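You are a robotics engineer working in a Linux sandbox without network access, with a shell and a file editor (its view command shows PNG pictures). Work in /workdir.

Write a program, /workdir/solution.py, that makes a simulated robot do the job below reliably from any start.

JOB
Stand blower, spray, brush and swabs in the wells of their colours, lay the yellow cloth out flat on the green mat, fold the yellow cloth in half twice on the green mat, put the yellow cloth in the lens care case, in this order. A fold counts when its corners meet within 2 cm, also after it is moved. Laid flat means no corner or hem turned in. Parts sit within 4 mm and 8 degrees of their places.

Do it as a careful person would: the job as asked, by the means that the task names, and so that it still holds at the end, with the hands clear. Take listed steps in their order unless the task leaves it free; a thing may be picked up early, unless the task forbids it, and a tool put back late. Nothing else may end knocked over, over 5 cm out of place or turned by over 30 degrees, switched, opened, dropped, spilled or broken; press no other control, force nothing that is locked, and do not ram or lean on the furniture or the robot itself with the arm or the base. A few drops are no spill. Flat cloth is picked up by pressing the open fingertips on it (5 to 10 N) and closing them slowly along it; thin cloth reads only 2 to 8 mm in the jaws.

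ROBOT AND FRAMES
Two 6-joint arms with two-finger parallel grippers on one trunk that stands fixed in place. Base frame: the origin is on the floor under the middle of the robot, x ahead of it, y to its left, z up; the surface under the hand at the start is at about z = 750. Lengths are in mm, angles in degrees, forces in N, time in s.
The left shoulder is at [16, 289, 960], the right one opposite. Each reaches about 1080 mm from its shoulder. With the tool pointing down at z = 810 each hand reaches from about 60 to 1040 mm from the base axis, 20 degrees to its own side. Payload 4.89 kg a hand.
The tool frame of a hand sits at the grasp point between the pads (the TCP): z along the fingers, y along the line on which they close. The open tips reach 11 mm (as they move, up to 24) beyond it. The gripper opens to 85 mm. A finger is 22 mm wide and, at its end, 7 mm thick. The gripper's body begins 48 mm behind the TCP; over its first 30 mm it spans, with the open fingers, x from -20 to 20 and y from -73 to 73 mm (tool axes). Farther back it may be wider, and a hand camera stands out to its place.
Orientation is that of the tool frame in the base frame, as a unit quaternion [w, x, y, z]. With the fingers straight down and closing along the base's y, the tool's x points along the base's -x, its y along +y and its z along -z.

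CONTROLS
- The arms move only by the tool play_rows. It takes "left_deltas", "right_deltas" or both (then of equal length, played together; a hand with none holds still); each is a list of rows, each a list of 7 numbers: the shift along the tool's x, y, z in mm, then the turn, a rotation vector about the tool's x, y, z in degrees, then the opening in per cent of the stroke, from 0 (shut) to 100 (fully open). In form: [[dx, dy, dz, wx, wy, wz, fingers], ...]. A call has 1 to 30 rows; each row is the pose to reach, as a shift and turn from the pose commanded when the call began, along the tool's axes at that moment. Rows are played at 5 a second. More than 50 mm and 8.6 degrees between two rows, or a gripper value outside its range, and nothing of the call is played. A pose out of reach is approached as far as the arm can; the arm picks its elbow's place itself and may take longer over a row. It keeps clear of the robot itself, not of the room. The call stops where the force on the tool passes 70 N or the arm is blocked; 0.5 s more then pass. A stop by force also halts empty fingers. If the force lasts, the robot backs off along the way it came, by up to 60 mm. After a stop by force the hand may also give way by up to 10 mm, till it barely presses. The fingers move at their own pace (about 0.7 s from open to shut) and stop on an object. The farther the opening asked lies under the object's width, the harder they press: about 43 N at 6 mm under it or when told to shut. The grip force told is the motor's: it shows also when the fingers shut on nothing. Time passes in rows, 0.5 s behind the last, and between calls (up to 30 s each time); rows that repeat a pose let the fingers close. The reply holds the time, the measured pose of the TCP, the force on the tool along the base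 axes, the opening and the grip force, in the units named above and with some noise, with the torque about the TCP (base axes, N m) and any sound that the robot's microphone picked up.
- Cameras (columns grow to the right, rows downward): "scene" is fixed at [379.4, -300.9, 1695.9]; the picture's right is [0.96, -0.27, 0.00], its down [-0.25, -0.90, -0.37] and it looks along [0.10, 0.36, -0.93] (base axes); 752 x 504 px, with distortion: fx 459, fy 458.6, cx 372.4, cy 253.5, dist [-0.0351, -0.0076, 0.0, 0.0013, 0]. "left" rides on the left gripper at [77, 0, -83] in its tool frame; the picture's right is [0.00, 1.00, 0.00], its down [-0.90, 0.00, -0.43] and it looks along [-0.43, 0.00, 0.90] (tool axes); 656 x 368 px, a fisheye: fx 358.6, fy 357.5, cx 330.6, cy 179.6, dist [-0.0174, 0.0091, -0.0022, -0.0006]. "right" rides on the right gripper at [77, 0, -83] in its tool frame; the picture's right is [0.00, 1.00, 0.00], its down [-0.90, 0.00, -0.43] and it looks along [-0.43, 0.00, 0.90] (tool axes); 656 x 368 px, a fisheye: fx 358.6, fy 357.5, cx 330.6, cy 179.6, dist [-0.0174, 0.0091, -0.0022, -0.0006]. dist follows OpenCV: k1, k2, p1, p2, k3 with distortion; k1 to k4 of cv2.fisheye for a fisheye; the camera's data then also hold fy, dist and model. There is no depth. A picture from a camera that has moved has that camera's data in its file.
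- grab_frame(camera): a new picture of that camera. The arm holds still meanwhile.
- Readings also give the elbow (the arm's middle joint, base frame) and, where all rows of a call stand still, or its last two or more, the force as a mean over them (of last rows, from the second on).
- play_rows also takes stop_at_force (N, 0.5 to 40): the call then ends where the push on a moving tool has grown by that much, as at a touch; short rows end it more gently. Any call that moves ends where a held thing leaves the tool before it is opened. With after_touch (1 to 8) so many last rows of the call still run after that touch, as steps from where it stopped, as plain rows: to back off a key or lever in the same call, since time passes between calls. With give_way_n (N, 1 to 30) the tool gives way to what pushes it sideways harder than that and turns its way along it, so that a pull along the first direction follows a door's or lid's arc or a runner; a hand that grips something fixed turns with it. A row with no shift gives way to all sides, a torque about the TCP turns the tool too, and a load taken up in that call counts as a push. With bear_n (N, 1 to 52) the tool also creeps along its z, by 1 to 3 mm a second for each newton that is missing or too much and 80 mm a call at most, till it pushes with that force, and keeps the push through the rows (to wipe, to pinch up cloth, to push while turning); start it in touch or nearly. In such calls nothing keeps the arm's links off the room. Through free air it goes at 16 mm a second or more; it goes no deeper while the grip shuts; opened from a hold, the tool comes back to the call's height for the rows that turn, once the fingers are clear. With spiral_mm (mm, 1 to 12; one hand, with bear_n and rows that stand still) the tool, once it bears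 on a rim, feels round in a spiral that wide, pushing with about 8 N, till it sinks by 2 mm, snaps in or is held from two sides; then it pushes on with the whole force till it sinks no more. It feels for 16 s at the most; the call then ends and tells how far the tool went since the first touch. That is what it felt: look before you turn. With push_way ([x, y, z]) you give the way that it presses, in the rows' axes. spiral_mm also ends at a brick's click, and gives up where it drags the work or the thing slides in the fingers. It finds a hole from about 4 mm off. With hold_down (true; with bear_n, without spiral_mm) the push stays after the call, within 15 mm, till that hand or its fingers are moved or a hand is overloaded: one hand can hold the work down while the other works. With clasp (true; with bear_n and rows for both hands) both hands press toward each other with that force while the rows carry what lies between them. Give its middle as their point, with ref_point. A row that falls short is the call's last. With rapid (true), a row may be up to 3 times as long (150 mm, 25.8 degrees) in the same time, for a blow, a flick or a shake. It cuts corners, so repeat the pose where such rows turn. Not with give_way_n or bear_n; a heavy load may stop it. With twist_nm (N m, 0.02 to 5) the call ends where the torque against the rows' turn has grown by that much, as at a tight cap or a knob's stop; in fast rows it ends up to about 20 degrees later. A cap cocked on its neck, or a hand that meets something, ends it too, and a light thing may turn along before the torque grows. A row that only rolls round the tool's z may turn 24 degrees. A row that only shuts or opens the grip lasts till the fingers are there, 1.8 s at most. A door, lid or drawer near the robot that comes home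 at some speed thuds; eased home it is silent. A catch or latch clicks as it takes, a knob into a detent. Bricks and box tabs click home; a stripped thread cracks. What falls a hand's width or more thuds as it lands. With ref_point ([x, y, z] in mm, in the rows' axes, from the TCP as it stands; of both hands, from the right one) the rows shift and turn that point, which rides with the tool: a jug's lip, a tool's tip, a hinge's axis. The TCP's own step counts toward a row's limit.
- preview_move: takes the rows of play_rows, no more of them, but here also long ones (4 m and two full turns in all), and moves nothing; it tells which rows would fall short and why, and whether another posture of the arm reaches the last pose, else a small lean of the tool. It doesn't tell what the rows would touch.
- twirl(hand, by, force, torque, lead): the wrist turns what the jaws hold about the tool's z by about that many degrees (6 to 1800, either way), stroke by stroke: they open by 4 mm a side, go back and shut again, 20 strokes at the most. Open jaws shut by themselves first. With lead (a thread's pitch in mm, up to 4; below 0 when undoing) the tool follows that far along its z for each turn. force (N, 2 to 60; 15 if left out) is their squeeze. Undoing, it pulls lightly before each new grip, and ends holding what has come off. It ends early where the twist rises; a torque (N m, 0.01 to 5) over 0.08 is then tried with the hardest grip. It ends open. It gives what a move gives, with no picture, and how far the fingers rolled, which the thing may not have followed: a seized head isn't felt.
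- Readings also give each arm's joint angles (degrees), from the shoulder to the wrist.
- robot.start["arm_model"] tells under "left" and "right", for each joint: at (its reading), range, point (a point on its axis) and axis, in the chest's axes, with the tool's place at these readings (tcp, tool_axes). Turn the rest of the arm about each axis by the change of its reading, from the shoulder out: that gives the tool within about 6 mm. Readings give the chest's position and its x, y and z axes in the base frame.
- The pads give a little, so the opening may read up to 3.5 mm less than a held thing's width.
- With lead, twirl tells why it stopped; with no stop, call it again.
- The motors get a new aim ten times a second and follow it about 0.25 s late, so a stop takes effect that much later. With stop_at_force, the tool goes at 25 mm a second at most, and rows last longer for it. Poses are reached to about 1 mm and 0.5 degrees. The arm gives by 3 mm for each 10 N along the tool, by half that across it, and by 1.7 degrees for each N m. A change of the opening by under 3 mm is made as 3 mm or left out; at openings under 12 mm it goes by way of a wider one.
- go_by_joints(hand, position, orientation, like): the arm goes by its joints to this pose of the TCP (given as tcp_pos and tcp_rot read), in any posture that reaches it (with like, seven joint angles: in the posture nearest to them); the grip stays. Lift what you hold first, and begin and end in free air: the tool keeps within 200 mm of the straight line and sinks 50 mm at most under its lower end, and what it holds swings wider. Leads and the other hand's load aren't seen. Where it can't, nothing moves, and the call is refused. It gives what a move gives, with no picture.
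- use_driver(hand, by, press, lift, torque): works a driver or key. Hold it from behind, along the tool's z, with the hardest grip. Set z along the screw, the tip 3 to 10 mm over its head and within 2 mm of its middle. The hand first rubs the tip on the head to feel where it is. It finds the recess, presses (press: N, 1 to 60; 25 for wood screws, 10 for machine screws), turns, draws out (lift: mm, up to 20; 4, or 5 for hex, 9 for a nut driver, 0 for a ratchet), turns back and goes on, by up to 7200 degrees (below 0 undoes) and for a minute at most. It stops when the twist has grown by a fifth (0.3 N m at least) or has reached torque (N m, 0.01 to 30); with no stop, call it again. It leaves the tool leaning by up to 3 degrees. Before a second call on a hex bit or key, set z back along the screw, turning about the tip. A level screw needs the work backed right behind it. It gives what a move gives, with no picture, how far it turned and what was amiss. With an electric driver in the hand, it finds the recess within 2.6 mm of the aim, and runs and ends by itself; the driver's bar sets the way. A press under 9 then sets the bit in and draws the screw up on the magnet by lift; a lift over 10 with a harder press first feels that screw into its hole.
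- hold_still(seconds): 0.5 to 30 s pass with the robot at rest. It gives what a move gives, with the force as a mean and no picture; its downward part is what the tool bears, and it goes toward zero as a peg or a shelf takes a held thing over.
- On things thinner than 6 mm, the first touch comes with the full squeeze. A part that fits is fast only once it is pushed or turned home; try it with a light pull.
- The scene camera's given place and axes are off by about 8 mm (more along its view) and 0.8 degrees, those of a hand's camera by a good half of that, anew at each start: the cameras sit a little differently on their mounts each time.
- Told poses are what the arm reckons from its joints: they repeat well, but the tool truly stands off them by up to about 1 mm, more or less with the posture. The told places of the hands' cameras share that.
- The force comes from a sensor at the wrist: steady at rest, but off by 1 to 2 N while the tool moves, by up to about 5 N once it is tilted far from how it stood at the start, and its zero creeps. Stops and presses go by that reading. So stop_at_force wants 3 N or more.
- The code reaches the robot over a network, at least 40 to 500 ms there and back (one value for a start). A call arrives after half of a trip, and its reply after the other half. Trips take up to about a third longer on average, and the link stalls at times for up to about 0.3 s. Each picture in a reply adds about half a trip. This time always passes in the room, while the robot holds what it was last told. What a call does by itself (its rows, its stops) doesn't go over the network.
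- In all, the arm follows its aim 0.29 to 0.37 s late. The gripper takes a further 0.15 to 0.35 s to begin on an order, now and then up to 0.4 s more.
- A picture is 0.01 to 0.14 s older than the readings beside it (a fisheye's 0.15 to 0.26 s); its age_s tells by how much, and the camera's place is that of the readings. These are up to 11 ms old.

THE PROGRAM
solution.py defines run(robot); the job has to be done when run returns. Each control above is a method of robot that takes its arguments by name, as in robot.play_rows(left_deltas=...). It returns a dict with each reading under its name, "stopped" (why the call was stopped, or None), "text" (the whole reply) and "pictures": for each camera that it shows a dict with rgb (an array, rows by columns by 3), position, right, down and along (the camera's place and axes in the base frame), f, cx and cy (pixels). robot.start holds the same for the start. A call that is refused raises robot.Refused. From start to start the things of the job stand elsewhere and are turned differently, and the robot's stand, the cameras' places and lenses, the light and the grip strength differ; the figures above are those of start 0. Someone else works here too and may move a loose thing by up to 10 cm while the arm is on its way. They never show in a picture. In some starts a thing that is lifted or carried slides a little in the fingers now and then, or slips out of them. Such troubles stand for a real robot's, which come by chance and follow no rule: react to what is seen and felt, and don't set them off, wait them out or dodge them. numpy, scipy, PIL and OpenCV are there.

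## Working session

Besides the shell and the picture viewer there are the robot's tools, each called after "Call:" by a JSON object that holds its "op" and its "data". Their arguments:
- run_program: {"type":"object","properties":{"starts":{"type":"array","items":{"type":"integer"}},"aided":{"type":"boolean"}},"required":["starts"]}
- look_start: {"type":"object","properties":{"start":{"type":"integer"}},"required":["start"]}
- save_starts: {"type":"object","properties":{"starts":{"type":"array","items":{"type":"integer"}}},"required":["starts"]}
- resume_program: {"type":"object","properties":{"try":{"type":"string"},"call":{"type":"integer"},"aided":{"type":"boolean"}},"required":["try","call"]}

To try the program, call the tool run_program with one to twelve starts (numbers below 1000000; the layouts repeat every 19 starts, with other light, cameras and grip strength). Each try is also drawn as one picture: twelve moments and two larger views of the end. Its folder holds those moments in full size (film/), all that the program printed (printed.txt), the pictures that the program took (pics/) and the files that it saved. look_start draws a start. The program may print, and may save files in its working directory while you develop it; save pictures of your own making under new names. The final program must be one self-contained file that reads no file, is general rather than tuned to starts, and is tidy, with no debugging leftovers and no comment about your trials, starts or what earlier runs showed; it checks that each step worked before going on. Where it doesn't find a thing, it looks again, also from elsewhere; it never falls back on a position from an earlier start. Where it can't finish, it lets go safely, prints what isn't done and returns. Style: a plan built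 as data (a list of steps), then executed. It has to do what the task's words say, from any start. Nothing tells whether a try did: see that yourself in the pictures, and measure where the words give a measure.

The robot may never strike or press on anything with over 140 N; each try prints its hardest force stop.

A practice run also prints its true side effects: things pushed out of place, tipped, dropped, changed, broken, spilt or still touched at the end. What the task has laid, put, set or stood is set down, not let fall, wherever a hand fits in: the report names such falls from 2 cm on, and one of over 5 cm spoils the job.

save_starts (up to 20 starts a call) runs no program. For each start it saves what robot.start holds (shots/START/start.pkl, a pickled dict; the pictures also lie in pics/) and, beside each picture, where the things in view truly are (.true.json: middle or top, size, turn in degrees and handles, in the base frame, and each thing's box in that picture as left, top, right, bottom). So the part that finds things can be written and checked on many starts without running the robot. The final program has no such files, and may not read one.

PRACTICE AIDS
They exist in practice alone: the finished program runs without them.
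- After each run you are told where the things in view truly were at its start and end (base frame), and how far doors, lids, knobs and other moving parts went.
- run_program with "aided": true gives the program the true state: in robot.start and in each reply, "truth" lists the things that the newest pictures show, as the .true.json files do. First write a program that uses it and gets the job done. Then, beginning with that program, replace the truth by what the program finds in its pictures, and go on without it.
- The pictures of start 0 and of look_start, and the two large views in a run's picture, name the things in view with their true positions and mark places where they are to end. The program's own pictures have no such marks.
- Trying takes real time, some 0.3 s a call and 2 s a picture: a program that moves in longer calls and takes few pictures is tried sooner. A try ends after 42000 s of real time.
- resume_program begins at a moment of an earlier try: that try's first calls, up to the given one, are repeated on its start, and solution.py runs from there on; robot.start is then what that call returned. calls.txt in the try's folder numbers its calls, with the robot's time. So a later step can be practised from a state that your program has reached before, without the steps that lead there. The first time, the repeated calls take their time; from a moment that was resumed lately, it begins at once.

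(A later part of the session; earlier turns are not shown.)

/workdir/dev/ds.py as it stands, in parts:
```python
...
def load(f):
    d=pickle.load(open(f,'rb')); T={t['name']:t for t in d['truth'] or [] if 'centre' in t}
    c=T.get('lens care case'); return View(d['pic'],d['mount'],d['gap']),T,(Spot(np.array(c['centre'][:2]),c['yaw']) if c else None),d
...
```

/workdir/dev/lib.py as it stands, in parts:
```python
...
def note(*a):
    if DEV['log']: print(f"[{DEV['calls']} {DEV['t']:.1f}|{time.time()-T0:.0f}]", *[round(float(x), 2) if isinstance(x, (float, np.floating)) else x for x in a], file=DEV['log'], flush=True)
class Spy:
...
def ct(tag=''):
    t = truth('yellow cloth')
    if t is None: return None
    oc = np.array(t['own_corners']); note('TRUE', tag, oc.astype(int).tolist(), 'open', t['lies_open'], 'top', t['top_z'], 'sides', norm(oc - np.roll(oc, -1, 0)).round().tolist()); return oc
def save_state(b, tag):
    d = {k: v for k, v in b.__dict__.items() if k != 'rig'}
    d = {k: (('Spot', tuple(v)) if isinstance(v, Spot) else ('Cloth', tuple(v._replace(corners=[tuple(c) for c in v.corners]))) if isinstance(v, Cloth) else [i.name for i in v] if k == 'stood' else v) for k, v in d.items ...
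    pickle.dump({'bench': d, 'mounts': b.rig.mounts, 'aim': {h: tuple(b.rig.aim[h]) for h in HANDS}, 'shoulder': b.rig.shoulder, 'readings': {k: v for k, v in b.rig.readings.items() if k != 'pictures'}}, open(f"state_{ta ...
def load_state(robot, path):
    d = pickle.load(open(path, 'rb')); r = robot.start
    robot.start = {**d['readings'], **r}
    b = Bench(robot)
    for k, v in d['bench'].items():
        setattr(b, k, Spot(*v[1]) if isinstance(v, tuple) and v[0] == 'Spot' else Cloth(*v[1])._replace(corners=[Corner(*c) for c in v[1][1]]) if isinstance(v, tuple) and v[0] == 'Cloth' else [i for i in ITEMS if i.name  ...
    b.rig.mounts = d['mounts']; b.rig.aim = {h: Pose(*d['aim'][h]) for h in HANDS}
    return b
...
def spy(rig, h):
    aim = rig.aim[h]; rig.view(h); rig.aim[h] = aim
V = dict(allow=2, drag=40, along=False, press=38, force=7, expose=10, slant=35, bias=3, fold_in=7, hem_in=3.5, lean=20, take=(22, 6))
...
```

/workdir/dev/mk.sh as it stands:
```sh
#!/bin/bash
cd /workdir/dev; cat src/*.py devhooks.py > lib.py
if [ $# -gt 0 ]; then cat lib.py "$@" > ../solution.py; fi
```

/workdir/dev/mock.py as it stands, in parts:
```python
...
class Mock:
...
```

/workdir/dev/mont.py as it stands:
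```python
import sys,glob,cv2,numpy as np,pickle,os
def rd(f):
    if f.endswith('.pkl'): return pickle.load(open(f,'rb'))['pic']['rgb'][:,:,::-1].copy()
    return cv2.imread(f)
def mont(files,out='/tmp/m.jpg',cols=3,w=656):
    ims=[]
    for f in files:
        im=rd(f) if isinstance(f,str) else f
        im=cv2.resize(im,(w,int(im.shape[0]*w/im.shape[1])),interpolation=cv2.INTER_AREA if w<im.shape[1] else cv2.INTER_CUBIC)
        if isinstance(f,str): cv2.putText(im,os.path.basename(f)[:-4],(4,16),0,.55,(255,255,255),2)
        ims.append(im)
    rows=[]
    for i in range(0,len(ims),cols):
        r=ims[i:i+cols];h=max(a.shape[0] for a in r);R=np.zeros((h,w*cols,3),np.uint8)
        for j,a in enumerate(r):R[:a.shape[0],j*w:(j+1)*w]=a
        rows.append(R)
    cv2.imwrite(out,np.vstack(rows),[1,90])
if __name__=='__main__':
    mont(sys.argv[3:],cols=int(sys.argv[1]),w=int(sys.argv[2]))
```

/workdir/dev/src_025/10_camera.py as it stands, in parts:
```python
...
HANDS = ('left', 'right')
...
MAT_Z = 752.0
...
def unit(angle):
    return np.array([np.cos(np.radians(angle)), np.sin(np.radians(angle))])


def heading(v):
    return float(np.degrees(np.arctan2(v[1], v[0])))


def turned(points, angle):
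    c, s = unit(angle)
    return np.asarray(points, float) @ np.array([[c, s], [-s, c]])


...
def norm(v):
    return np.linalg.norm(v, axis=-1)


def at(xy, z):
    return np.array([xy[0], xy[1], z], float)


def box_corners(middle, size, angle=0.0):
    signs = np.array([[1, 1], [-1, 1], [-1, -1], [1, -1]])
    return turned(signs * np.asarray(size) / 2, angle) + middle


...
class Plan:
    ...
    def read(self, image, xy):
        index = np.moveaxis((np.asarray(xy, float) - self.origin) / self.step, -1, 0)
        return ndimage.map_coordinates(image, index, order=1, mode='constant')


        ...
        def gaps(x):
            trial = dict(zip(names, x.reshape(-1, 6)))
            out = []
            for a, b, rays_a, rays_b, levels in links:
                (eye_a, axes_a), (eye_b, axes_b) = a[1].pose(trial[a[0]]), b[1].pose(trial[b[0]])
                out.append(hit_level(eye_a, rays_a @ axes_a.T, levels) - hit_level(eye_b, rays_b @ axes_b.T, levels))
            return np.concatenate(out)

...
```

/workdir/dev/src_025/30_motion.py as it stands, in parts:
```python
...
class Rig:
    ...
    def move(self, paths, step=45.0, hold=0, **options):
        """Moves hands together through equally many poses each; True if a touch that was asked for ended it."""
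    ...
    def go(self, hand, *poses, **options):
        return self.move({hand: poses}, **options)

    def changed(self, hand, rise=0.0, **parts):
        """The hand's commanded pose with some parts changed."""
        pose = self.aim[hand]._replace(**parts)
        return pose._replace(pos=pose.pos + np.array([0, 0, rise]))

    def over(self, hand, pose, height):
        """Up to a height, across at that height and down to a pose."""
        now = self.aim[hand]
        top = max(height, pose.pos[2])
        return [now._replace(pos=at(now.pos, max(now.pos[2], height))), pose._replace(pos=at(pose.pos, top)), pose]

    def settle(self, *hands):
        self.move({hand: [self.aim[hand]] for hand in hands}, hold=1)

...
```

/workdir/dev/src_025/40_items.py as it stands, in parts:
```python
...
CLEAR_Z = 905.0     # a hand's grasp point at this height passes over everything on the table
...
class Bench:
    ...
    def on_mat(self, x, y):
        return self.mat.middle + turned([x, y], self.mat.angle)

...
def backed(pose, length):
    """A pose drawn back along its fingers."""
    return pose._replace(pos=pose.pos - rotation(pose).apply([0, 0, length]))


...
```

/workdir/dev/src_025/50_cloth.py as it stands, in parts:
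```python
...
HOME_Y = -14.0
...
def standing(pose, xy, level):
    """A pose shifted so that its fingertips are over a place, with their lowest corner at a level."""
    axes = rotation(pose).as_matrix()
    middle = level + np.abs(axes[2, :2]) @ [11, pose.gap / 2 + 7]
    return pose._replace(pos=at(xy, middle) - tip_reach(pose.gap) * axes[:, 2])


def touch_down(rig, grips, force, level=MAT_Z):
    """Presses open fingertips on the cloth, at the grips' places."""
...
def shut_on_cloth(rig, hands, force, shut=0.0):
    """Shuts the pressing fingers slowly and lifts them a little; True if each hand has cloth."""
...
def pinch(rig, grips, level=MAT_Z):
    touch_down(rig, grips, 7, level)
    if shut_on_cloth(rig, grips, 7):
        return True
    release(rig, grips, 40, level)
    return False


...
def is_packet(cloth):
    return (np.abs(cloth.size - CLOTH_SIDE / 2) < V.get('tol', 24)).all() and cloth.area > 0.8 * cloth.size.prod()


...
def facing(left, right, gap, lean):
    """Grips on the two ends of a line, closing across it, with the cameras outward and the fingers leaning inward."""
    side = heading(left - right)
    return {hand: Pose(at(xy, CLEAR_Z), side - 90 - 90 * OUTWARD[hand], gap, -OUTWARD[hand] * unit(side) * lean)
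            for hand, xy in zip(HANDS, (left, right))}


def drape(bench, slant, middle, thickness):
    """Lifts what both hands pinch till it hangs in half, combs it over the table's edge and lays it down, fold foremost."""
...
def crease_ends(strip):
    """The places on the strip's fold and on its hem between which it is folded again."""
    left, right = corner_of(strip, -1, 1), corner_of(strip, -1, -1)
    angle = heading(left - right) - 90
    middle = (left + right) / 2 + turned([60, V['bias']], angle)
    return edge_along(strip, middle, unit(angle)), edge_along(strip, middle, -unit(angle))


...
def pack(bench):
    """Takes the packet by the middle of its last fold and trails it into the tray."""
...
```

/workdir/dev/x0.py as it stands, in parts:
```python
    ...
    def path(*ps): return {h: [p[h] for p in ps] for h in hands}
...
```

```bash
cd /workdir/runs; python ../dev/mont.py 3 600 025_start172/v{233_right,235_right,239_right,240_left,243_right,250_right}.pkl 025_start175/v{110_right,114_right,115_left,118_right,125_right}.pkl 025_start178/v{112_right,113_left,116_right,123_right}.pkl
```

```text
(no output)
```

View /tmp/m.jpg

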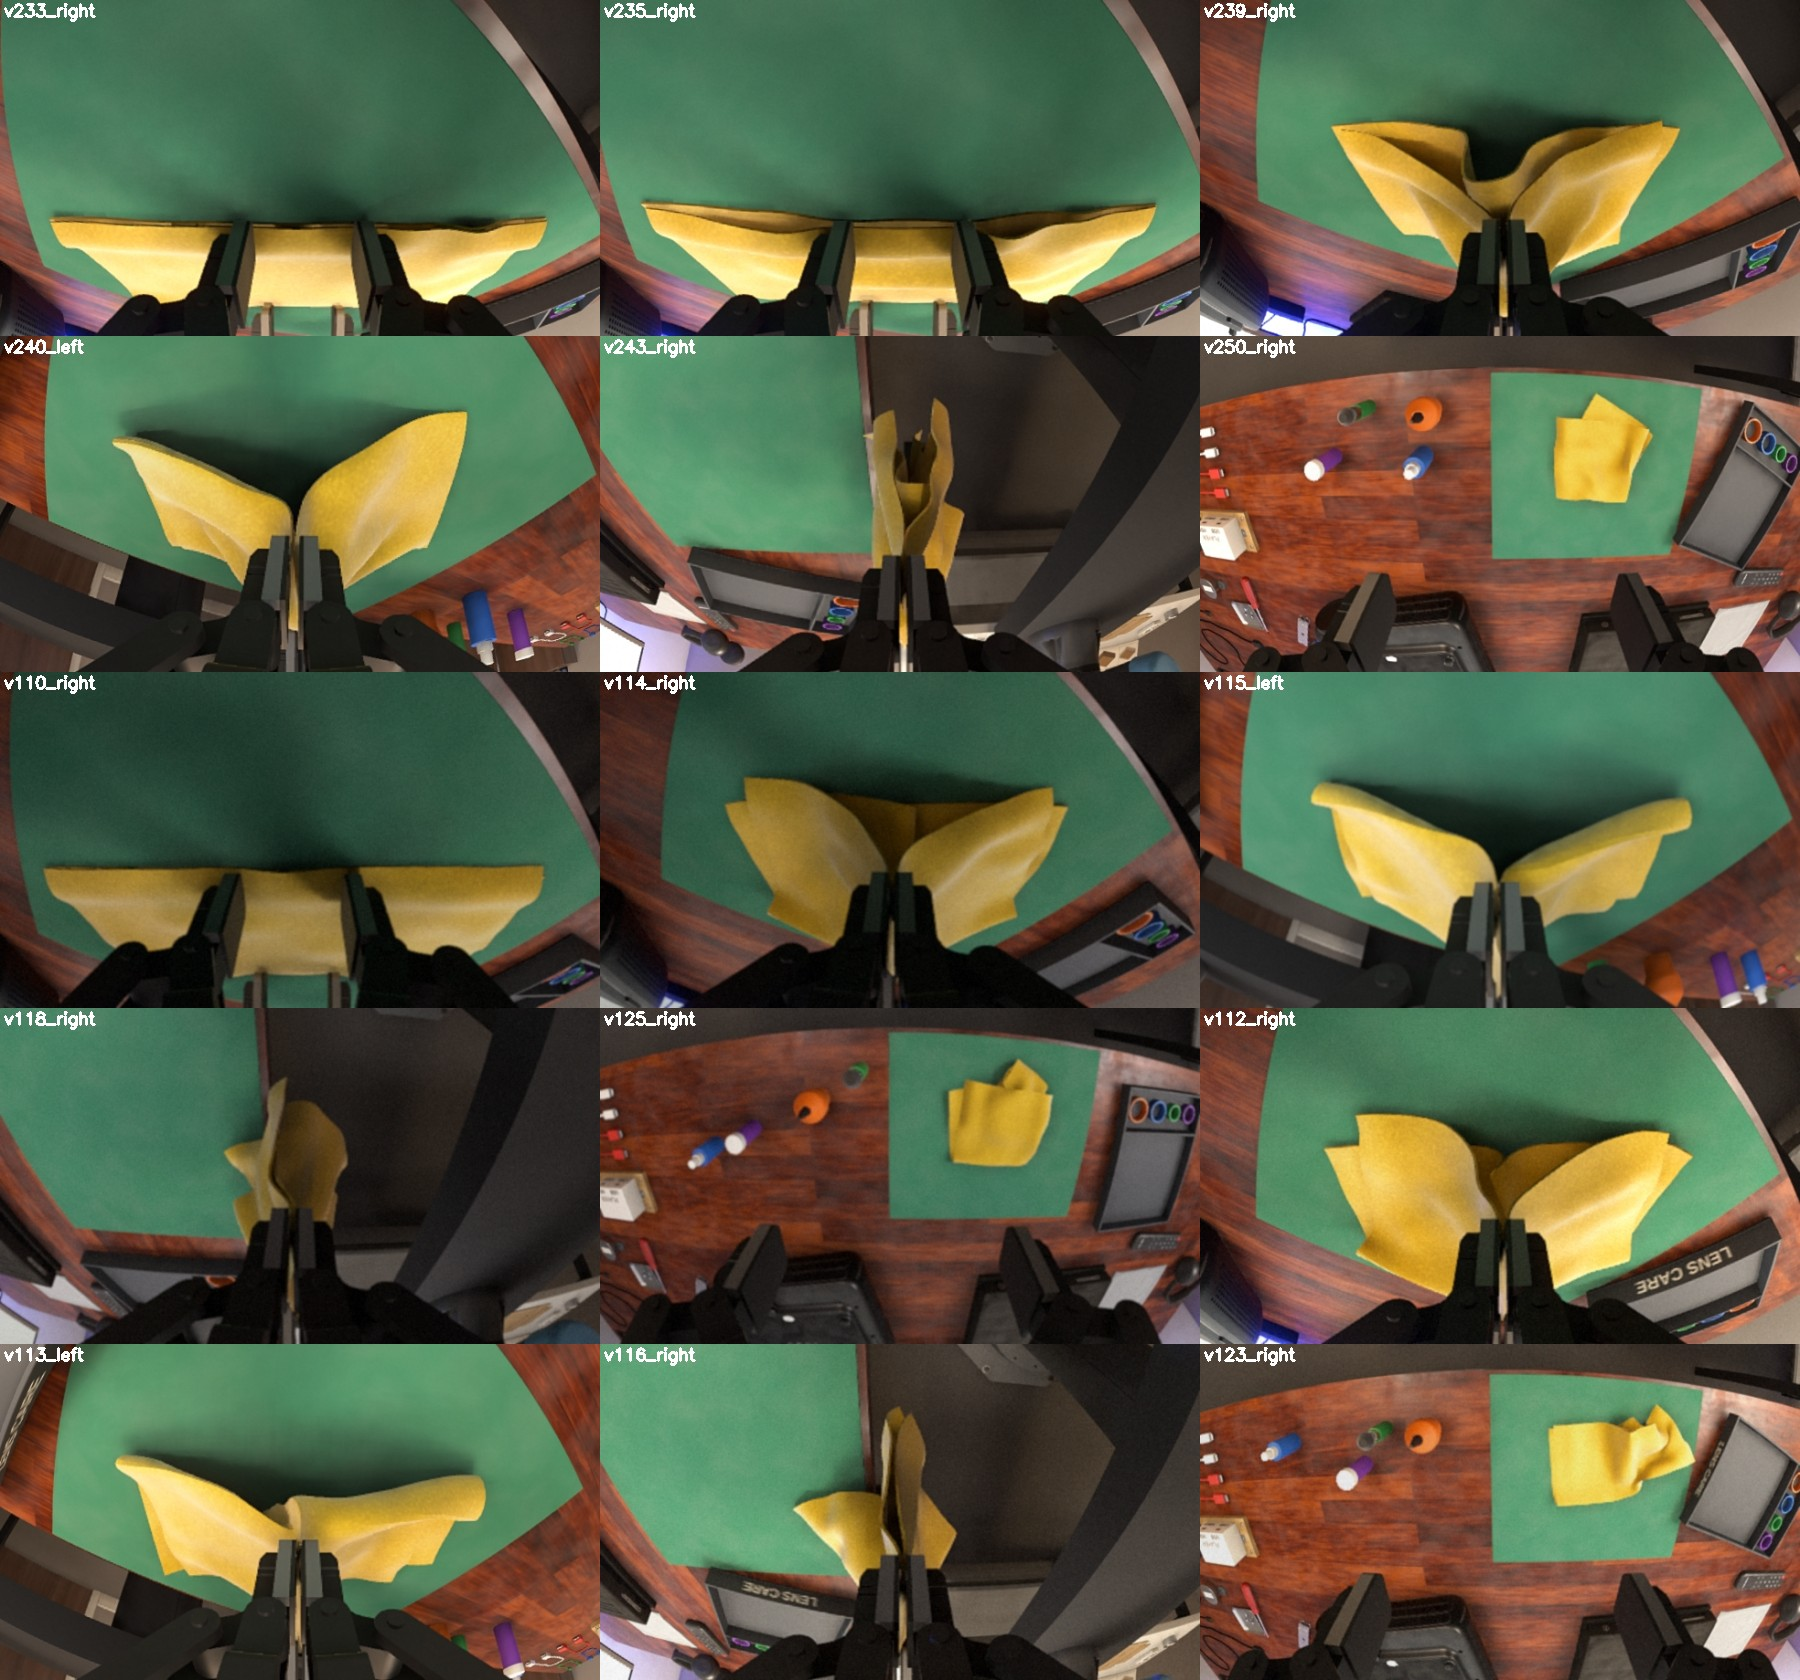

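```bash
cd /workdir/runs; cat > /tmp/f1.py <<'E'
import re,sys,glob,ast,numpy as np
sys.path.insert(0,'/workdir/dev'); from lib import *
run=sys.argv[1]
for f in sorted(glob.glob(f'/workdir/runs/{run}_start*/log.txt')):
    last=None; st={}
    for l in open(f):
        m=re.match(r'\[(\d+) .*?\] TRUE (\w+) (\[\[.*\]\]) open',l)
        if not m: continue
        oc=np.array(ast.literal_eval(m[3]),float); tag=m[2]
        if tag=='seen':
            s=norm(oc-np.roll(oc,1,0))
            if s.min()>215: last=oc
        if tag in('hanging','held'): st[tag]=oc
        if tag=='fold1' and last is not None:
            near=np.argsort(last[:,0])[:2]; far=np.argsort(last[:,0])[2:]
            near=sorted(near,key=lambda i:-last[i,1]); far=sorted(far,key=lambda i:-last[i,1])
            out=[]
            for o in (st['hanging'],st['held'],oc):
                a=heading(o[far[0]]-o[far[1]])-90
                out.append(' '.join(f"{np.r_[turned((o[n]-o[k])[:2],-a),o[n,2]-o[k,2]].round().astype(int)}" for n,k in zip(near,far))+f' a{a:.0f}')
            print(f.split('/')[-2][-3:],m[1],'flat',norm(last-np.roll(last,1,0)).round().astype(int),'| hang',out[0],'| held',out[1],'| end',out[2])
E
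python /tmp/f1.py 025
```

```text
171 84 flat [246 240 245 245] | hang [-5 16 21] [-1 11 -4] a-3 | held [20  8 -1] [-2 13  1] a39 | end [21 10 -1] [-10  20   0] a39
171 204 flat [244 241 243 244] | hang [-30   4  -8] [-10  -3   4] a-5 | held [ 0 -1  2] [0 2 2] a35 | end [-8 -6  0] [0 2 3] a35
172 87 flat [244 245 241 244] | hang [ 6 21 33] [ 2 18  0] a-1 | held [32 18  0] [-6 22 -2] a42 | end [33 16  0] [-7 22 -1] a42
172 226 flat [233 245 232 245] | hang [-3  3  4] [-1  2  1] a-2 | held [0 0 2] [0 2 2] a35 | end [0 0 2] [0 1 1] a35
173 126 flat [237 243 243 237] | hang [-5  1 -2] [-11   0  -3] a-1 | held [-2 -5  5] [ 3 -1 12] a35 | end [-12  -9   0] [-4  0 13] a35
174 139 flat [234 240 240 240] | hang [ 5 13 33] [-22  29  -4] a1 | held [ 28  17 -14] [-3 24  6] a41 | end [ 29  15 -10] [-7 24  4] a41
175 103 flat [249 239 241 245] | hang [-3 -1  5] [-12  -3  -4] a2 | held [-6 -3 -2] [ 1 -4  1] a33 | end [-6 -5 -2] [ 0 -4  1] a33
178 101 flat [247 242 245 242] | hang [-3 -3 -1] [-1 -2  1] a2 | held [ 0 -4  2] [-2 -3  4] a36 | end [ 0 -4  1] [-2 -3  4] a35
178 203 flat [246 242 243 242] | hang [-5  6  2] [-24  10   2] a-1 | held [-3  1  0] [-1  6 10] a34 | end [-4  0  0] [-3  8 12] a34
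179 84 flat [248 241 241 243] | hang [-2  1  1] [-20   3   0] a-2 | held [-6 -1  0] [-2  1  2] a34 | end [-6 -1  0] [-11   7   2] a34
179 228 flat [245 243 244 245] | hang [-12  -6  -4] [-1  2 -4] a2 | held [-4 -7 11] [ 1 -3  1] a34 | end [-4 -8 11] [-2 -1  1] a34
180 101 flat [242 243 245 244] | hang [  2 -15  -4] [  5 -14  12] a2 | held [ -2 -17  -3] [ 12 -20  -5] a37 | end [ -2 -17  -3] [ 11 -19  -3] a36
180 228 flat [244 248 244 232] | hang [-4  4 -7] [-9  4  6] a3 | held [-2  0  8] [1 5 2] a33 | end [-13   0   6] [-5  9  0] a32
181 105 flat [245 242 245 244] | hang [  6 -17  11] [ 1 -4 -2] a0 | held [ 11 -17  -3] [-1 -5  1] a35 | end [ 11 -17   0] [-7 -5  0] a36
181 224 flat [247 238 245 241] | hang [  0 -10  14] [ 0 -9 18] a3 | held [  1 -16   1] [ 23 -19 -13] a35 | end [ -3 -19  -2] [ 22 -18 -13] a35
183 91 flat [242 243 242 245] | hang [ -1 -17  -4] [-46 -12  28] a1 | held [ -3 -22   0] [ 27 -20 -12] a32 | end [ -4 -26  -1] [ 30 -22 -12] a32
183 173 flat [243 243 247 243] | hang [-4 24 33] [-14  18  -2] a4 | held [31 17  1] [ 2 19  3] a38 | end [30 17  1] [ 1 19  3] a38
```

```bash
cd /workdir/dev; R=../runs/025_start; python cz.py 5 175 1.0 ${R}171/v084_right.pkl ${R}172/v087_right.pkl ${R}174/v139_right.pkl ${R}180/v101_right.pkl ${R}183/v091_right.pkl ${R}183/v173_right.pkl ${R}181/v224_right.pkl ${R}173/v126_right.pkl ${R}175/v103_right.pkl ${R}178/v101_right.pkl
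```

```text
(no output)
```

View /tmp/m.jpg

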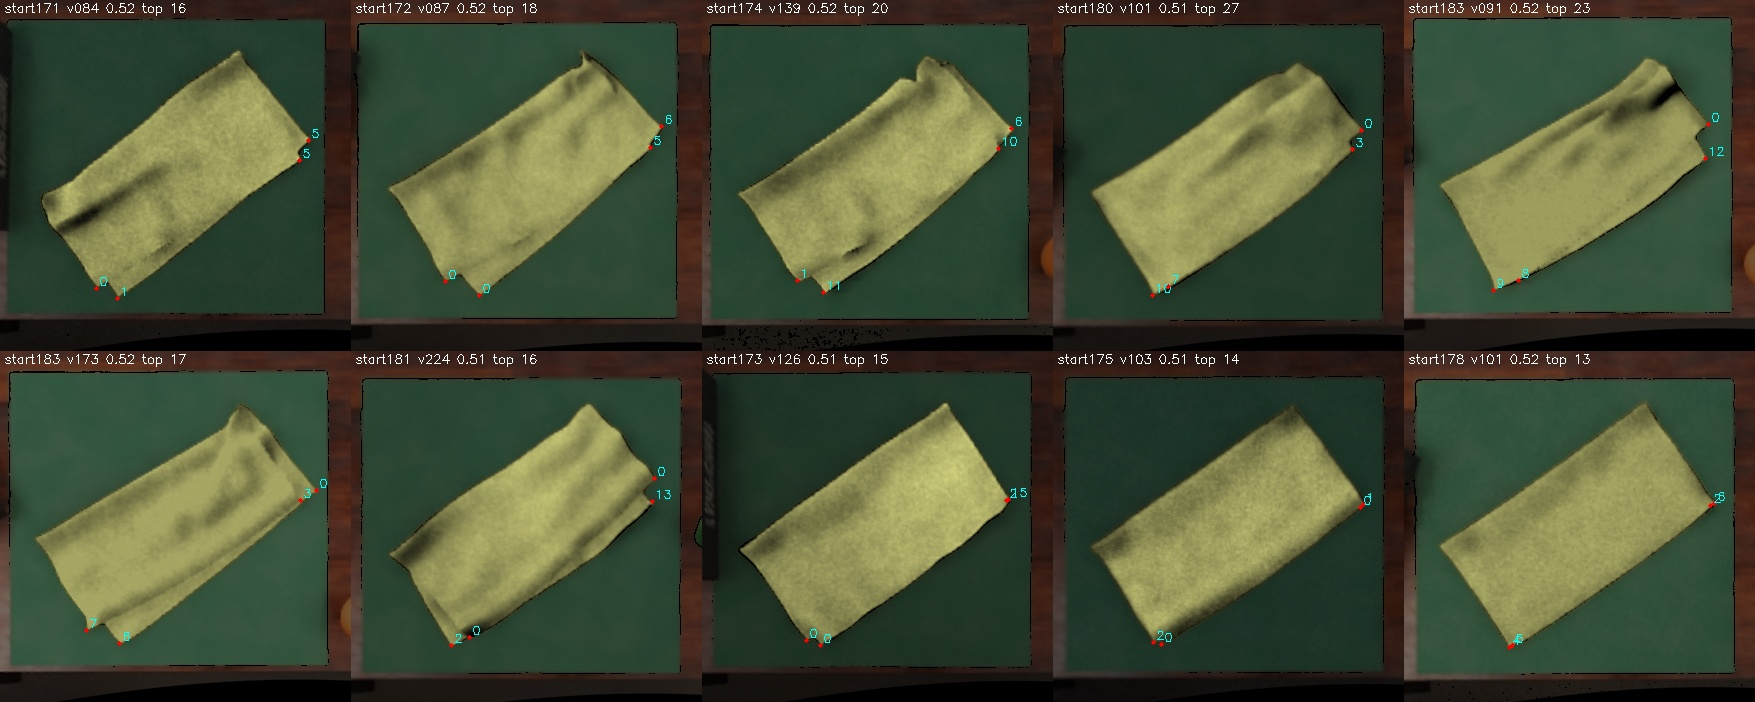

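```bash
cd /workdir/dev
cat > e20.py <<'E'
def lens(oc): return np.sort(norm(oc - np.roll(oc, -1, 0))).round()
def expose_drag(b, hem, across, grip):
    rig = b.rig; more = 11 * unit(V['lean'])[0]
    touch_down(rig, {'right': grip._replace(pos=at(hem + across * (V['drag_in'] + more), 0))}, V['drag_force'])
    rig.go('right', rig.changed('right', pos=rig.aim['right'].pos + at(across * V['pull'], 0)), step=3, hold=1, bear_n=V['drag_force']); spy(rig, 'right'); ct('dragged')
    rig.go('right', rig.changed('right', 14), hold=1); spy(rig, 'right')
def expose_pinch(b, hem, across, grip):
    rig = b.rig; more = 11 * unit(V['lean'])[0]
    pinch(rig, {'right': grip._replace(pos=at(hem + across * (V['drag_in'] + more), 0))})
    rig.go('right', rig.changed('right', -8, pos=rig.aim['right'].pos + at(across * V['pull'], 0)), step=5, hold=1); spy(rig, 'right'); ct('shifted')
    rig.go('right', rig.changed('right', gap=30.), hold=2); rig.go('right', backed(rig.aim['right'], 25), hold=1); spy(rig, 'right'); ct('let go')
def press(rig, grips, force):
    touches = {hand: standing(grip, grip.pos, MAT_Z) for hand, grip in grips.items()}
    rig.move({hand: [backed(pose, 18), backed(pose, 6)] for hand, pose in touches.items()}, step=15, hold=1)
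    rig.move({hand: [rig.aim[hand]] for hand in grips}, hold=5, bear_n=force)
def fold2(b):
    rig = b.rig; more = 11 * unit(V['lean'])[0]
    fold, hem = crease_ends(b.cloth); across = unit(heading(fold - hem)); note('ENDS', fold, hem)
    grips = facing(fold - across * (V['fold_in'] + more), hem + across * (V['hem_in'] + more), V['gap'], V['lean'])
    rig.move({h: rig.over(h, backed(standing(g, g.pos, MAT_Z), 70), CLEAR_Z) for h, g in grips.items()})
    V['expose'](b, hem, across, grips['right'])
    press(rig, grips, 7); spy(rig, 'right'); spy(rig, 'left'); ct('pressed')
    shut_on_cloth(rig, HANDS, 7); rig.settle(*HANDS); spy(rig, 'right'); spy(rig, 'left'); sides = lens(ct('pinched')); note('SIDES', sides)
    if sides[3] > 228: return False
    rig.move({h: [rig.changed(h, 45)] for h in HANDS}, step=15, hold=2); spy(rig, 'right'); spy(rig, 'left'); sides = lens(ct('lifted')); note('SIDES', sides)
    if sides[3] - sides[2] > 30: return False
    packet = drape(b, 0, b.on_mat(-25, HOME_Y), 8); note('GAPS fold2', gaps(ct('fold2')), packet.size); save_state(b, 'packet')
    return is_packet(packet)
def run(robot):
    b = load_state(Spy(robot), '/workdir/runs/025_start178/state_strip0.pkl')
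    V.update(tol=30, bias=0, lean=25, gap=40., fold_in=4, hem_in=4, drag_in=6, pull=20, drag_force=3, expose=expose_drag)
    try:
        if fold2(b): pack(b)
    except Exception: note(traceback.format_exc()); print('exception')
E
./mk.sh e20.py; python - <<'E'
import sys; sys.argv=['x','178']; sys.path.insert(0,'/workdir/dev')
from mock import *
exec(open('/workdir/dev/e20.py').read(), lib.__dict__)
path='/workdir/runs/025_start178/state_strip0.pkl'
lib.run(Mock([box_corners([545,6],[128,246],35),box_corners([520,-4],[126,126],1)],pickle.load(open(path,'rb'))['readings']))
print(open('log.txt').read()[-600:])
E
sed -n 99,104p ../runs/025_start178/calls.txt
```

```text
one {} ('left', array([589.29,  38.39, 791.  ]), array([ 0.2, -0.6,  0. ]), 2.0) ('right', array([490.91, -30.64, 791.  ]), array([ 0.2,  0.3, -0.3]), 2.0)
[14 20.2|0] PINCH [2.0, 2.0] [2.0, 2.0]
[15 21.3|0] move None {} ('left', array([589.29,  38.39, 791.  ]), array([ 0.2, -0.6,  0. ]), 2.0) ('right', array([490.91, -30.64, 791.  ]), array([ 0.2,  0.3, -0.3]), 2.0)
[16 21.3|0] view right
[17 21.3|0] view left
[17 21.3|0] TRUE pinched [[564, -131, 759], [564, -127, 755], [422, 73, 757], [424, 70, 758]] open 0.52 top 766.0 sides [6.0, 245.0, 4.0, 245.0]
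[17 21.3|0] SIDES [  4.   6. 245. 245.]

99 218.0 s play_rows
100 218.1 s grab_frame
101 218.2 s grab_frame
102 224.1 s play_rows
103 224.2 s grab_frame
104 224.3 s grab_frame
```

Call:
{"op": "resume_program", "data": {"try": "025_start178", "call": 101, "aided": true}}

```text
start 178: the program ran to its end; ended at 247 s after 17 calls; force stops 0; side effects: lk cloth is still touched; picture: runs/026_start178/film.png
truly, at the start (base frame, mm): lens care case middle [563.0, 177.0, 766.0], turned -19.0 degrees; orange air blower middle [471.0, -236.0, 799.0], turned 100.0 degrees; blue spray bottle middle [474.0, -469.0, 791.0], turned -47.0 degrees; green lens brush middle [466.0, -300.0, 794.0], turned 124.0 degrees; purple swab tube middle [518.0, -341.0, 787.0], turned -135.0 degrees; yellow cloth middle [618.0, -301.0, 767.0], its own corners [[630.0, -200.0, 751.0], [580.0, -280.0, 751.0], [547.0, -411.0, 751.0], [713.0, -287.0, 755.0]], 35% lying open; green mat top [544.0, 10.0, 752.0], turned -90.0 degrees; lens care case top [551.0, 142.0, 757.0], turned -19.0 degrees; lens cap middle [783.0, -433.0, 822.0], turned -78.0 degrees; focus ring middle [792.0, -431.0, 822.0], turned to 20.0 degrees (shut 0.0, open 120.0); console power button middle [824.0, 57.0, 788.0], slid to -0.0 (shut 0.0, open 2.0); tilt foot middle [826.0, -356.0, 857.0], turned -77.0 degrees; rubber foot middle [831.0, -222.0, 868.0], turned -78.0 degrees; rubber foot middle [880.0, -445.0, 868.0], turned -78.0 degrees; red video plug middle [526.0, -703.0, 756.0], turned 0.0 degrees; white power plug middle [483.0, -703.0, 755.0], turned 0.0 degrees
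truly, at the end (base frame, mm): lens care case middle [562.0, 325.0, 765.0], turned -19.0 degrees; orange air blower middle [471.0, -236.0, 799.0], turned 100.0 degrees; blue spray bottle middle [474.0, -469.0, 791.0], turned -47.0 degrees; green lens brush middle [466.0, -300.0, 794.0], turned 124.0 degrees; purple swab tube middle [518.0, -341.0, 787.0], turned -135.0 degrees; yellow cloth middle [544.0, 5.0, 757.0], its own corners [[556.0, -114.0, 760.0], [572.0, -122.0, 755.0], [437.0, 78.0, 762.0], [440.0, 61.0, 758.0]], 48% lying open; green mat top [544.0, 10.0, 752.0], turned -90.0 degrees; lens care case top [550.0, 290.0, 756.0], turned -19.0 degrees; console power button middle [824.0, 57.0, 788.0], slid to -0.0 (shut 0.0, open 2.0); rubber foot middle [831.0, -222.0, 868.0], turned -78.0 degrees; dust filter middle [915.0, -175.0, 817.0], turned -78.0 degrees; games console middle [958.0, 165.0, 777.0], turned -90.0 degrees
truly, parts that move: focus ring turns from 0 (shut) to 120 (open) degrees: 20 at the start, 20 to 20 on the way, 20 at the end; console power button slides from 0 (shut) to 2 (open) mm: -0 at the start, -0 to -0 on the way, -0 at the end
```

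```bash
cd /workdir/runs/026_start178; grep -E "TRUE|PINCH|SIDES|ENDS|bear" log.txt | sed 's/array//g; s/  */ /g' | cut -c1-200; python ../../dev/mont.py 3 600 v*.pkl
```

```text
[0 0.0|1414] ENDS [591.03 39.61] [489.48 -31.64]
[4 229.0|1456] move None {'bear_n': 3} ('right', ([492.6, -28. , 781.3]), ([ 0. , -0.8, 0.9]), 39.3)
[5 231.3|1479] move None {'bear_n': 3} ('right', ([510. , -16.1, 777.8]), ([ 0.6, -0.8, 1.5]), 39.3)
[6 231.3|1481] TRUE dragged [[565, -129, 761], [565, -127, 757], [422, 73, 759], [426, 70, 759]] open 0.52 top 763.0 sides [4.0, 246.0, 5.0, 243.0]
[10 236.3|1531] move None {'bear_n': 7} ('left', ([587.9, 35.9, 778.3]), ([1.8, 0.6, 6.6]), 39.6) ('right', ([492.8, -28.5, 778.2]), ([-0.7, -1.9, 5. ]), 39.6)
[12 236.3|1537] TRUE pressed [[565, -129, 761], [565, -127, 757], [422, 73, 759], [426, 69, 759]] open 0.52 top 763.0 sides [4.0, 246.0, 6.0, 242.0]
[13 244.3|1662] move None {'bear_n': 7} ('left', ([587.9, 35.2, 779.8]), ([-0.3, 0.9, 7.7]), 3.6) ('right', ([493.1, -28.5, 778.9]), ([ 1.5, -1. , 6.1]), 2.0)
[14 245.6|1685] PINCH [3.6, 2.0] [2.6, 2.0]
[17 246.7|1706] TRUE pinched [[556, -114, 760], [572, -122, 755], [437, 78, 762], [440, 61, 758]] open 0.48 top 786.0 sides [19.0, 241.0, 18.0, 210.0]
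[17 246.7|1706] SIDES [ 18. 19. 210. 241.]
```

View /tmp/m.jpg

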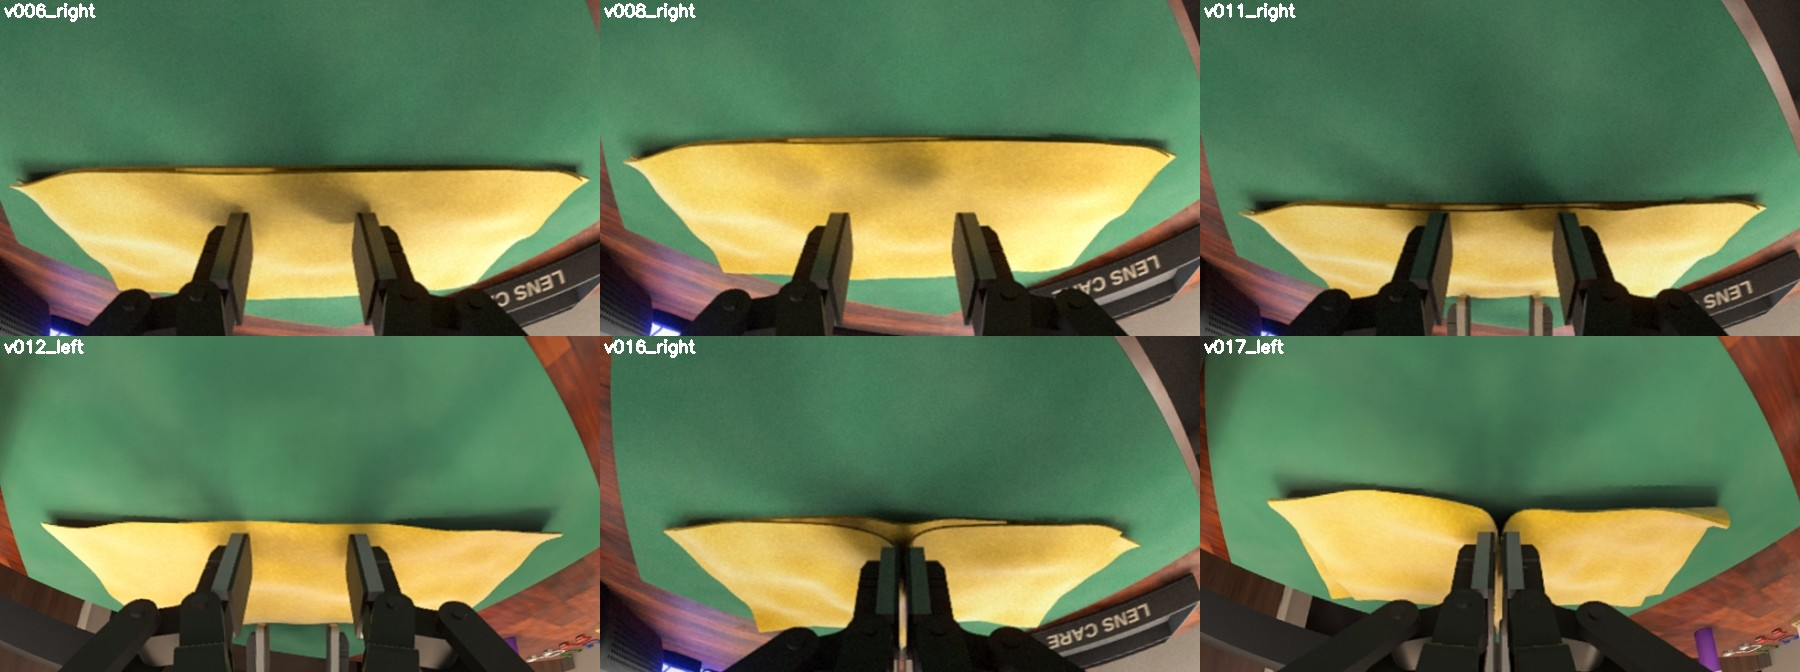

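```bash
cd /workdir/dev; sed -i "s/pull=20, drag_force=3/pull=20, drag_force=7/" e20.py; ./mk.sh e20.py
```

```text
(no output)
```

Call:
{"op": "resume_program", "data": {"try": "025_start178", "call": 101, "aided": true}}

```text
start 178: the program ran to its end; ended at 247 s after 17 calls; force stops 0; side effects: lk cloth is still touched; picture: runs/027_start178/film.png
truly, at the start (base frame, mm): lens care case middle [563.0, 177.0, 766.0], turned -19.0 degrees; orange air blower middle [471.0, -236.0, 799.0], turned 100.0 degrees; blue spray bottle middle [474.0, -469.0, 791.0], turned -47.0 degrees; green lens brush middle [466.0, -300.0, 794.0], turned 124.0 degrees; purple swab tube middle [518.0, -341.0, 787.0], turned -135.0 degrees; yellow cloth middle [618.0, -301.0, 767.0], its own corners [[630.0, -200.0, 751.0], [580.0, -280.0, 751.0], [547.0, -411.0, 751.0], [713.0, -287.0, 755.0]], 35% lying open; green mat top [544.0, 10.0, 752.0], turned -90.0 degrees; lens care case top [551.0, 142.0, 757.0], turned -19.0 degrees; lens cap middle [783.0, -433.0, 822.0], turned -78.0 degrees; focus ring middle [792.0, -431.0, 822.0], turned to 20.0 degrees (shut 0.0, open 120.0); console power button middle [824.0, 57.0, 788.0], slid to -0.0 (shut 0.0, open 2.0); tilt foot middle [826.0, -356.0, 857.0], turned -77.0 degrees; rubber foot middle [831.0, -222.0, 868.0], turned -78.0 degrees; rubber foot middle [880.0, -445.0, 868.0], turned -78.0 degrees; red video plug middle [526.0, -703.0, 756.0], turned 0.0 degrees; white power plug middle [483.0, -703.0, 755.0], turned 0.0 degrees
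truly, at the end (base frame, mm): lens care case middle [562.0, 325.0, 765.0], turned -19.0 degrees; orange air blower middle [471.0, -236.0, 799.0], turned 100.0 degrees; blue spray bottle middle [474.0, -469.0, 791.0], turned -47.0 degrees; green lens brush middle [466.0, -300.0, 794.0], turned 124.0 degrees; purple swab tube middle [518.0, -341.0, 787.0], turned -135.0 degrees; yellow cloth middle [545.0, 10.0, 756.0], its own corners [[574.0, -118.0, 760.0], [572.0, -119.0, 757.0], [428.0, 71.0, 754.0], [432.0, 72.0, 756.0]], 48% lying open; green mat top [544.0, 10.0, 752.0], turned -90.0 degrees; lens care case top [550.0, 290.0, 756.0], turned -19.0 degrees; console power button middle [824.0, 57.0, 788.0], slid to -0.0 (shut 0.0, open 2.0); rubber foot middle [831.0, -222.0, 868.0], turned -78.0 degrees; dust filter middle [915.0, -175.0, 817.0], turned -78.0 degrees; games console middle [958.0, 165.0, 777.0], turned -90.0 degrees
truly, parts that move: focus ring turns from 0 (shut) to 120 (open) degrees: 20 at the start, 20 to 20 on the way, 20 at the end; console power button slides from 0 (shut) to 2 (open) mm: -0 at the start, -0 to -0 on the way, -0 at the end
```

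```bash
cat > /workdir/dev/sh.sh <<'E'
#!/bin/bash
cd /workdir/runs/$(ls /workdir/runs | tail -1); pwd; grep -E "TRUE|PINCH|SIDES|ENDS|GAPS|Error|FACE|ways|$1" log.txt | grep -v "TRUE seen" | sed 's/array//g; s/  */ /g; s/\.0\b//g' | cut -c1-190; python ../../dev/mont.py ${2:-4} ${3:-450} v*.pkl
E
chmod +x /workdir/dev/sh.sh; /workdir/dev/sh.sh bear
```

```text
/workdir/runs/027_start178
[0 0|1] ENDS [591.03 39.61] [489.48 -31.64]
[4 229|27] move None {'bear_n': 7} ('right', ([494.1, -27. , 776.9]), ([-1.5, -0.6, 4.3]), 39.6)
[5 231.3|46] move None {'bear_n': 7} ('right', ([510.9, -15.5, 778.2]), ([-0.7, -1.5, 4.2]), 39.6)
[6 231.3|50] TRUE dragged [[562, -124, 758], [563, -123, 755], [427, 68, 754], [432, 65, 756]] open 0.48 top 769 sides [3, 234, 6, 229]
[10 236.4|88] move None {'bear_n': 7} ('left', ([587.9, 35.9, 778.8]), ([ 0.6, -0.2, 8. ]), 39.6) ('right', ([492.5, -28.9, 776.2]), ([0.8, 0.3, 1.9]), 39.3)
[12 236.4|94] TRUE pressed [[563, -125, 759], [563, -124, 755], [427, 68, 755], [430, 68, 756]] open 0.49 top 770 sides [4, 235, 3, 234]
[13 243.8|151] move None {'bear_n': 7} ('left', ([588.2, 34.9, 780.2]), ([-0.6, -1.6, 7.6]), 6.3) ('right', ([492.4, -29.3, 777.2]), ([-1.8, -2.6, 6.4]), 0)
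[14 245.6|169] PINCH [6.3, 0] [0.3, 0]
[17 246.7|184] TRUE pinched [[574, -118, 760], [572, -119, 757], [428, 71, 754], [432, 72, 756]] open 0.48 top 769 sides [4, 238, 5, 237]
[17 246.7|184] SIDES [ 4. 5. 237. 238.]
```

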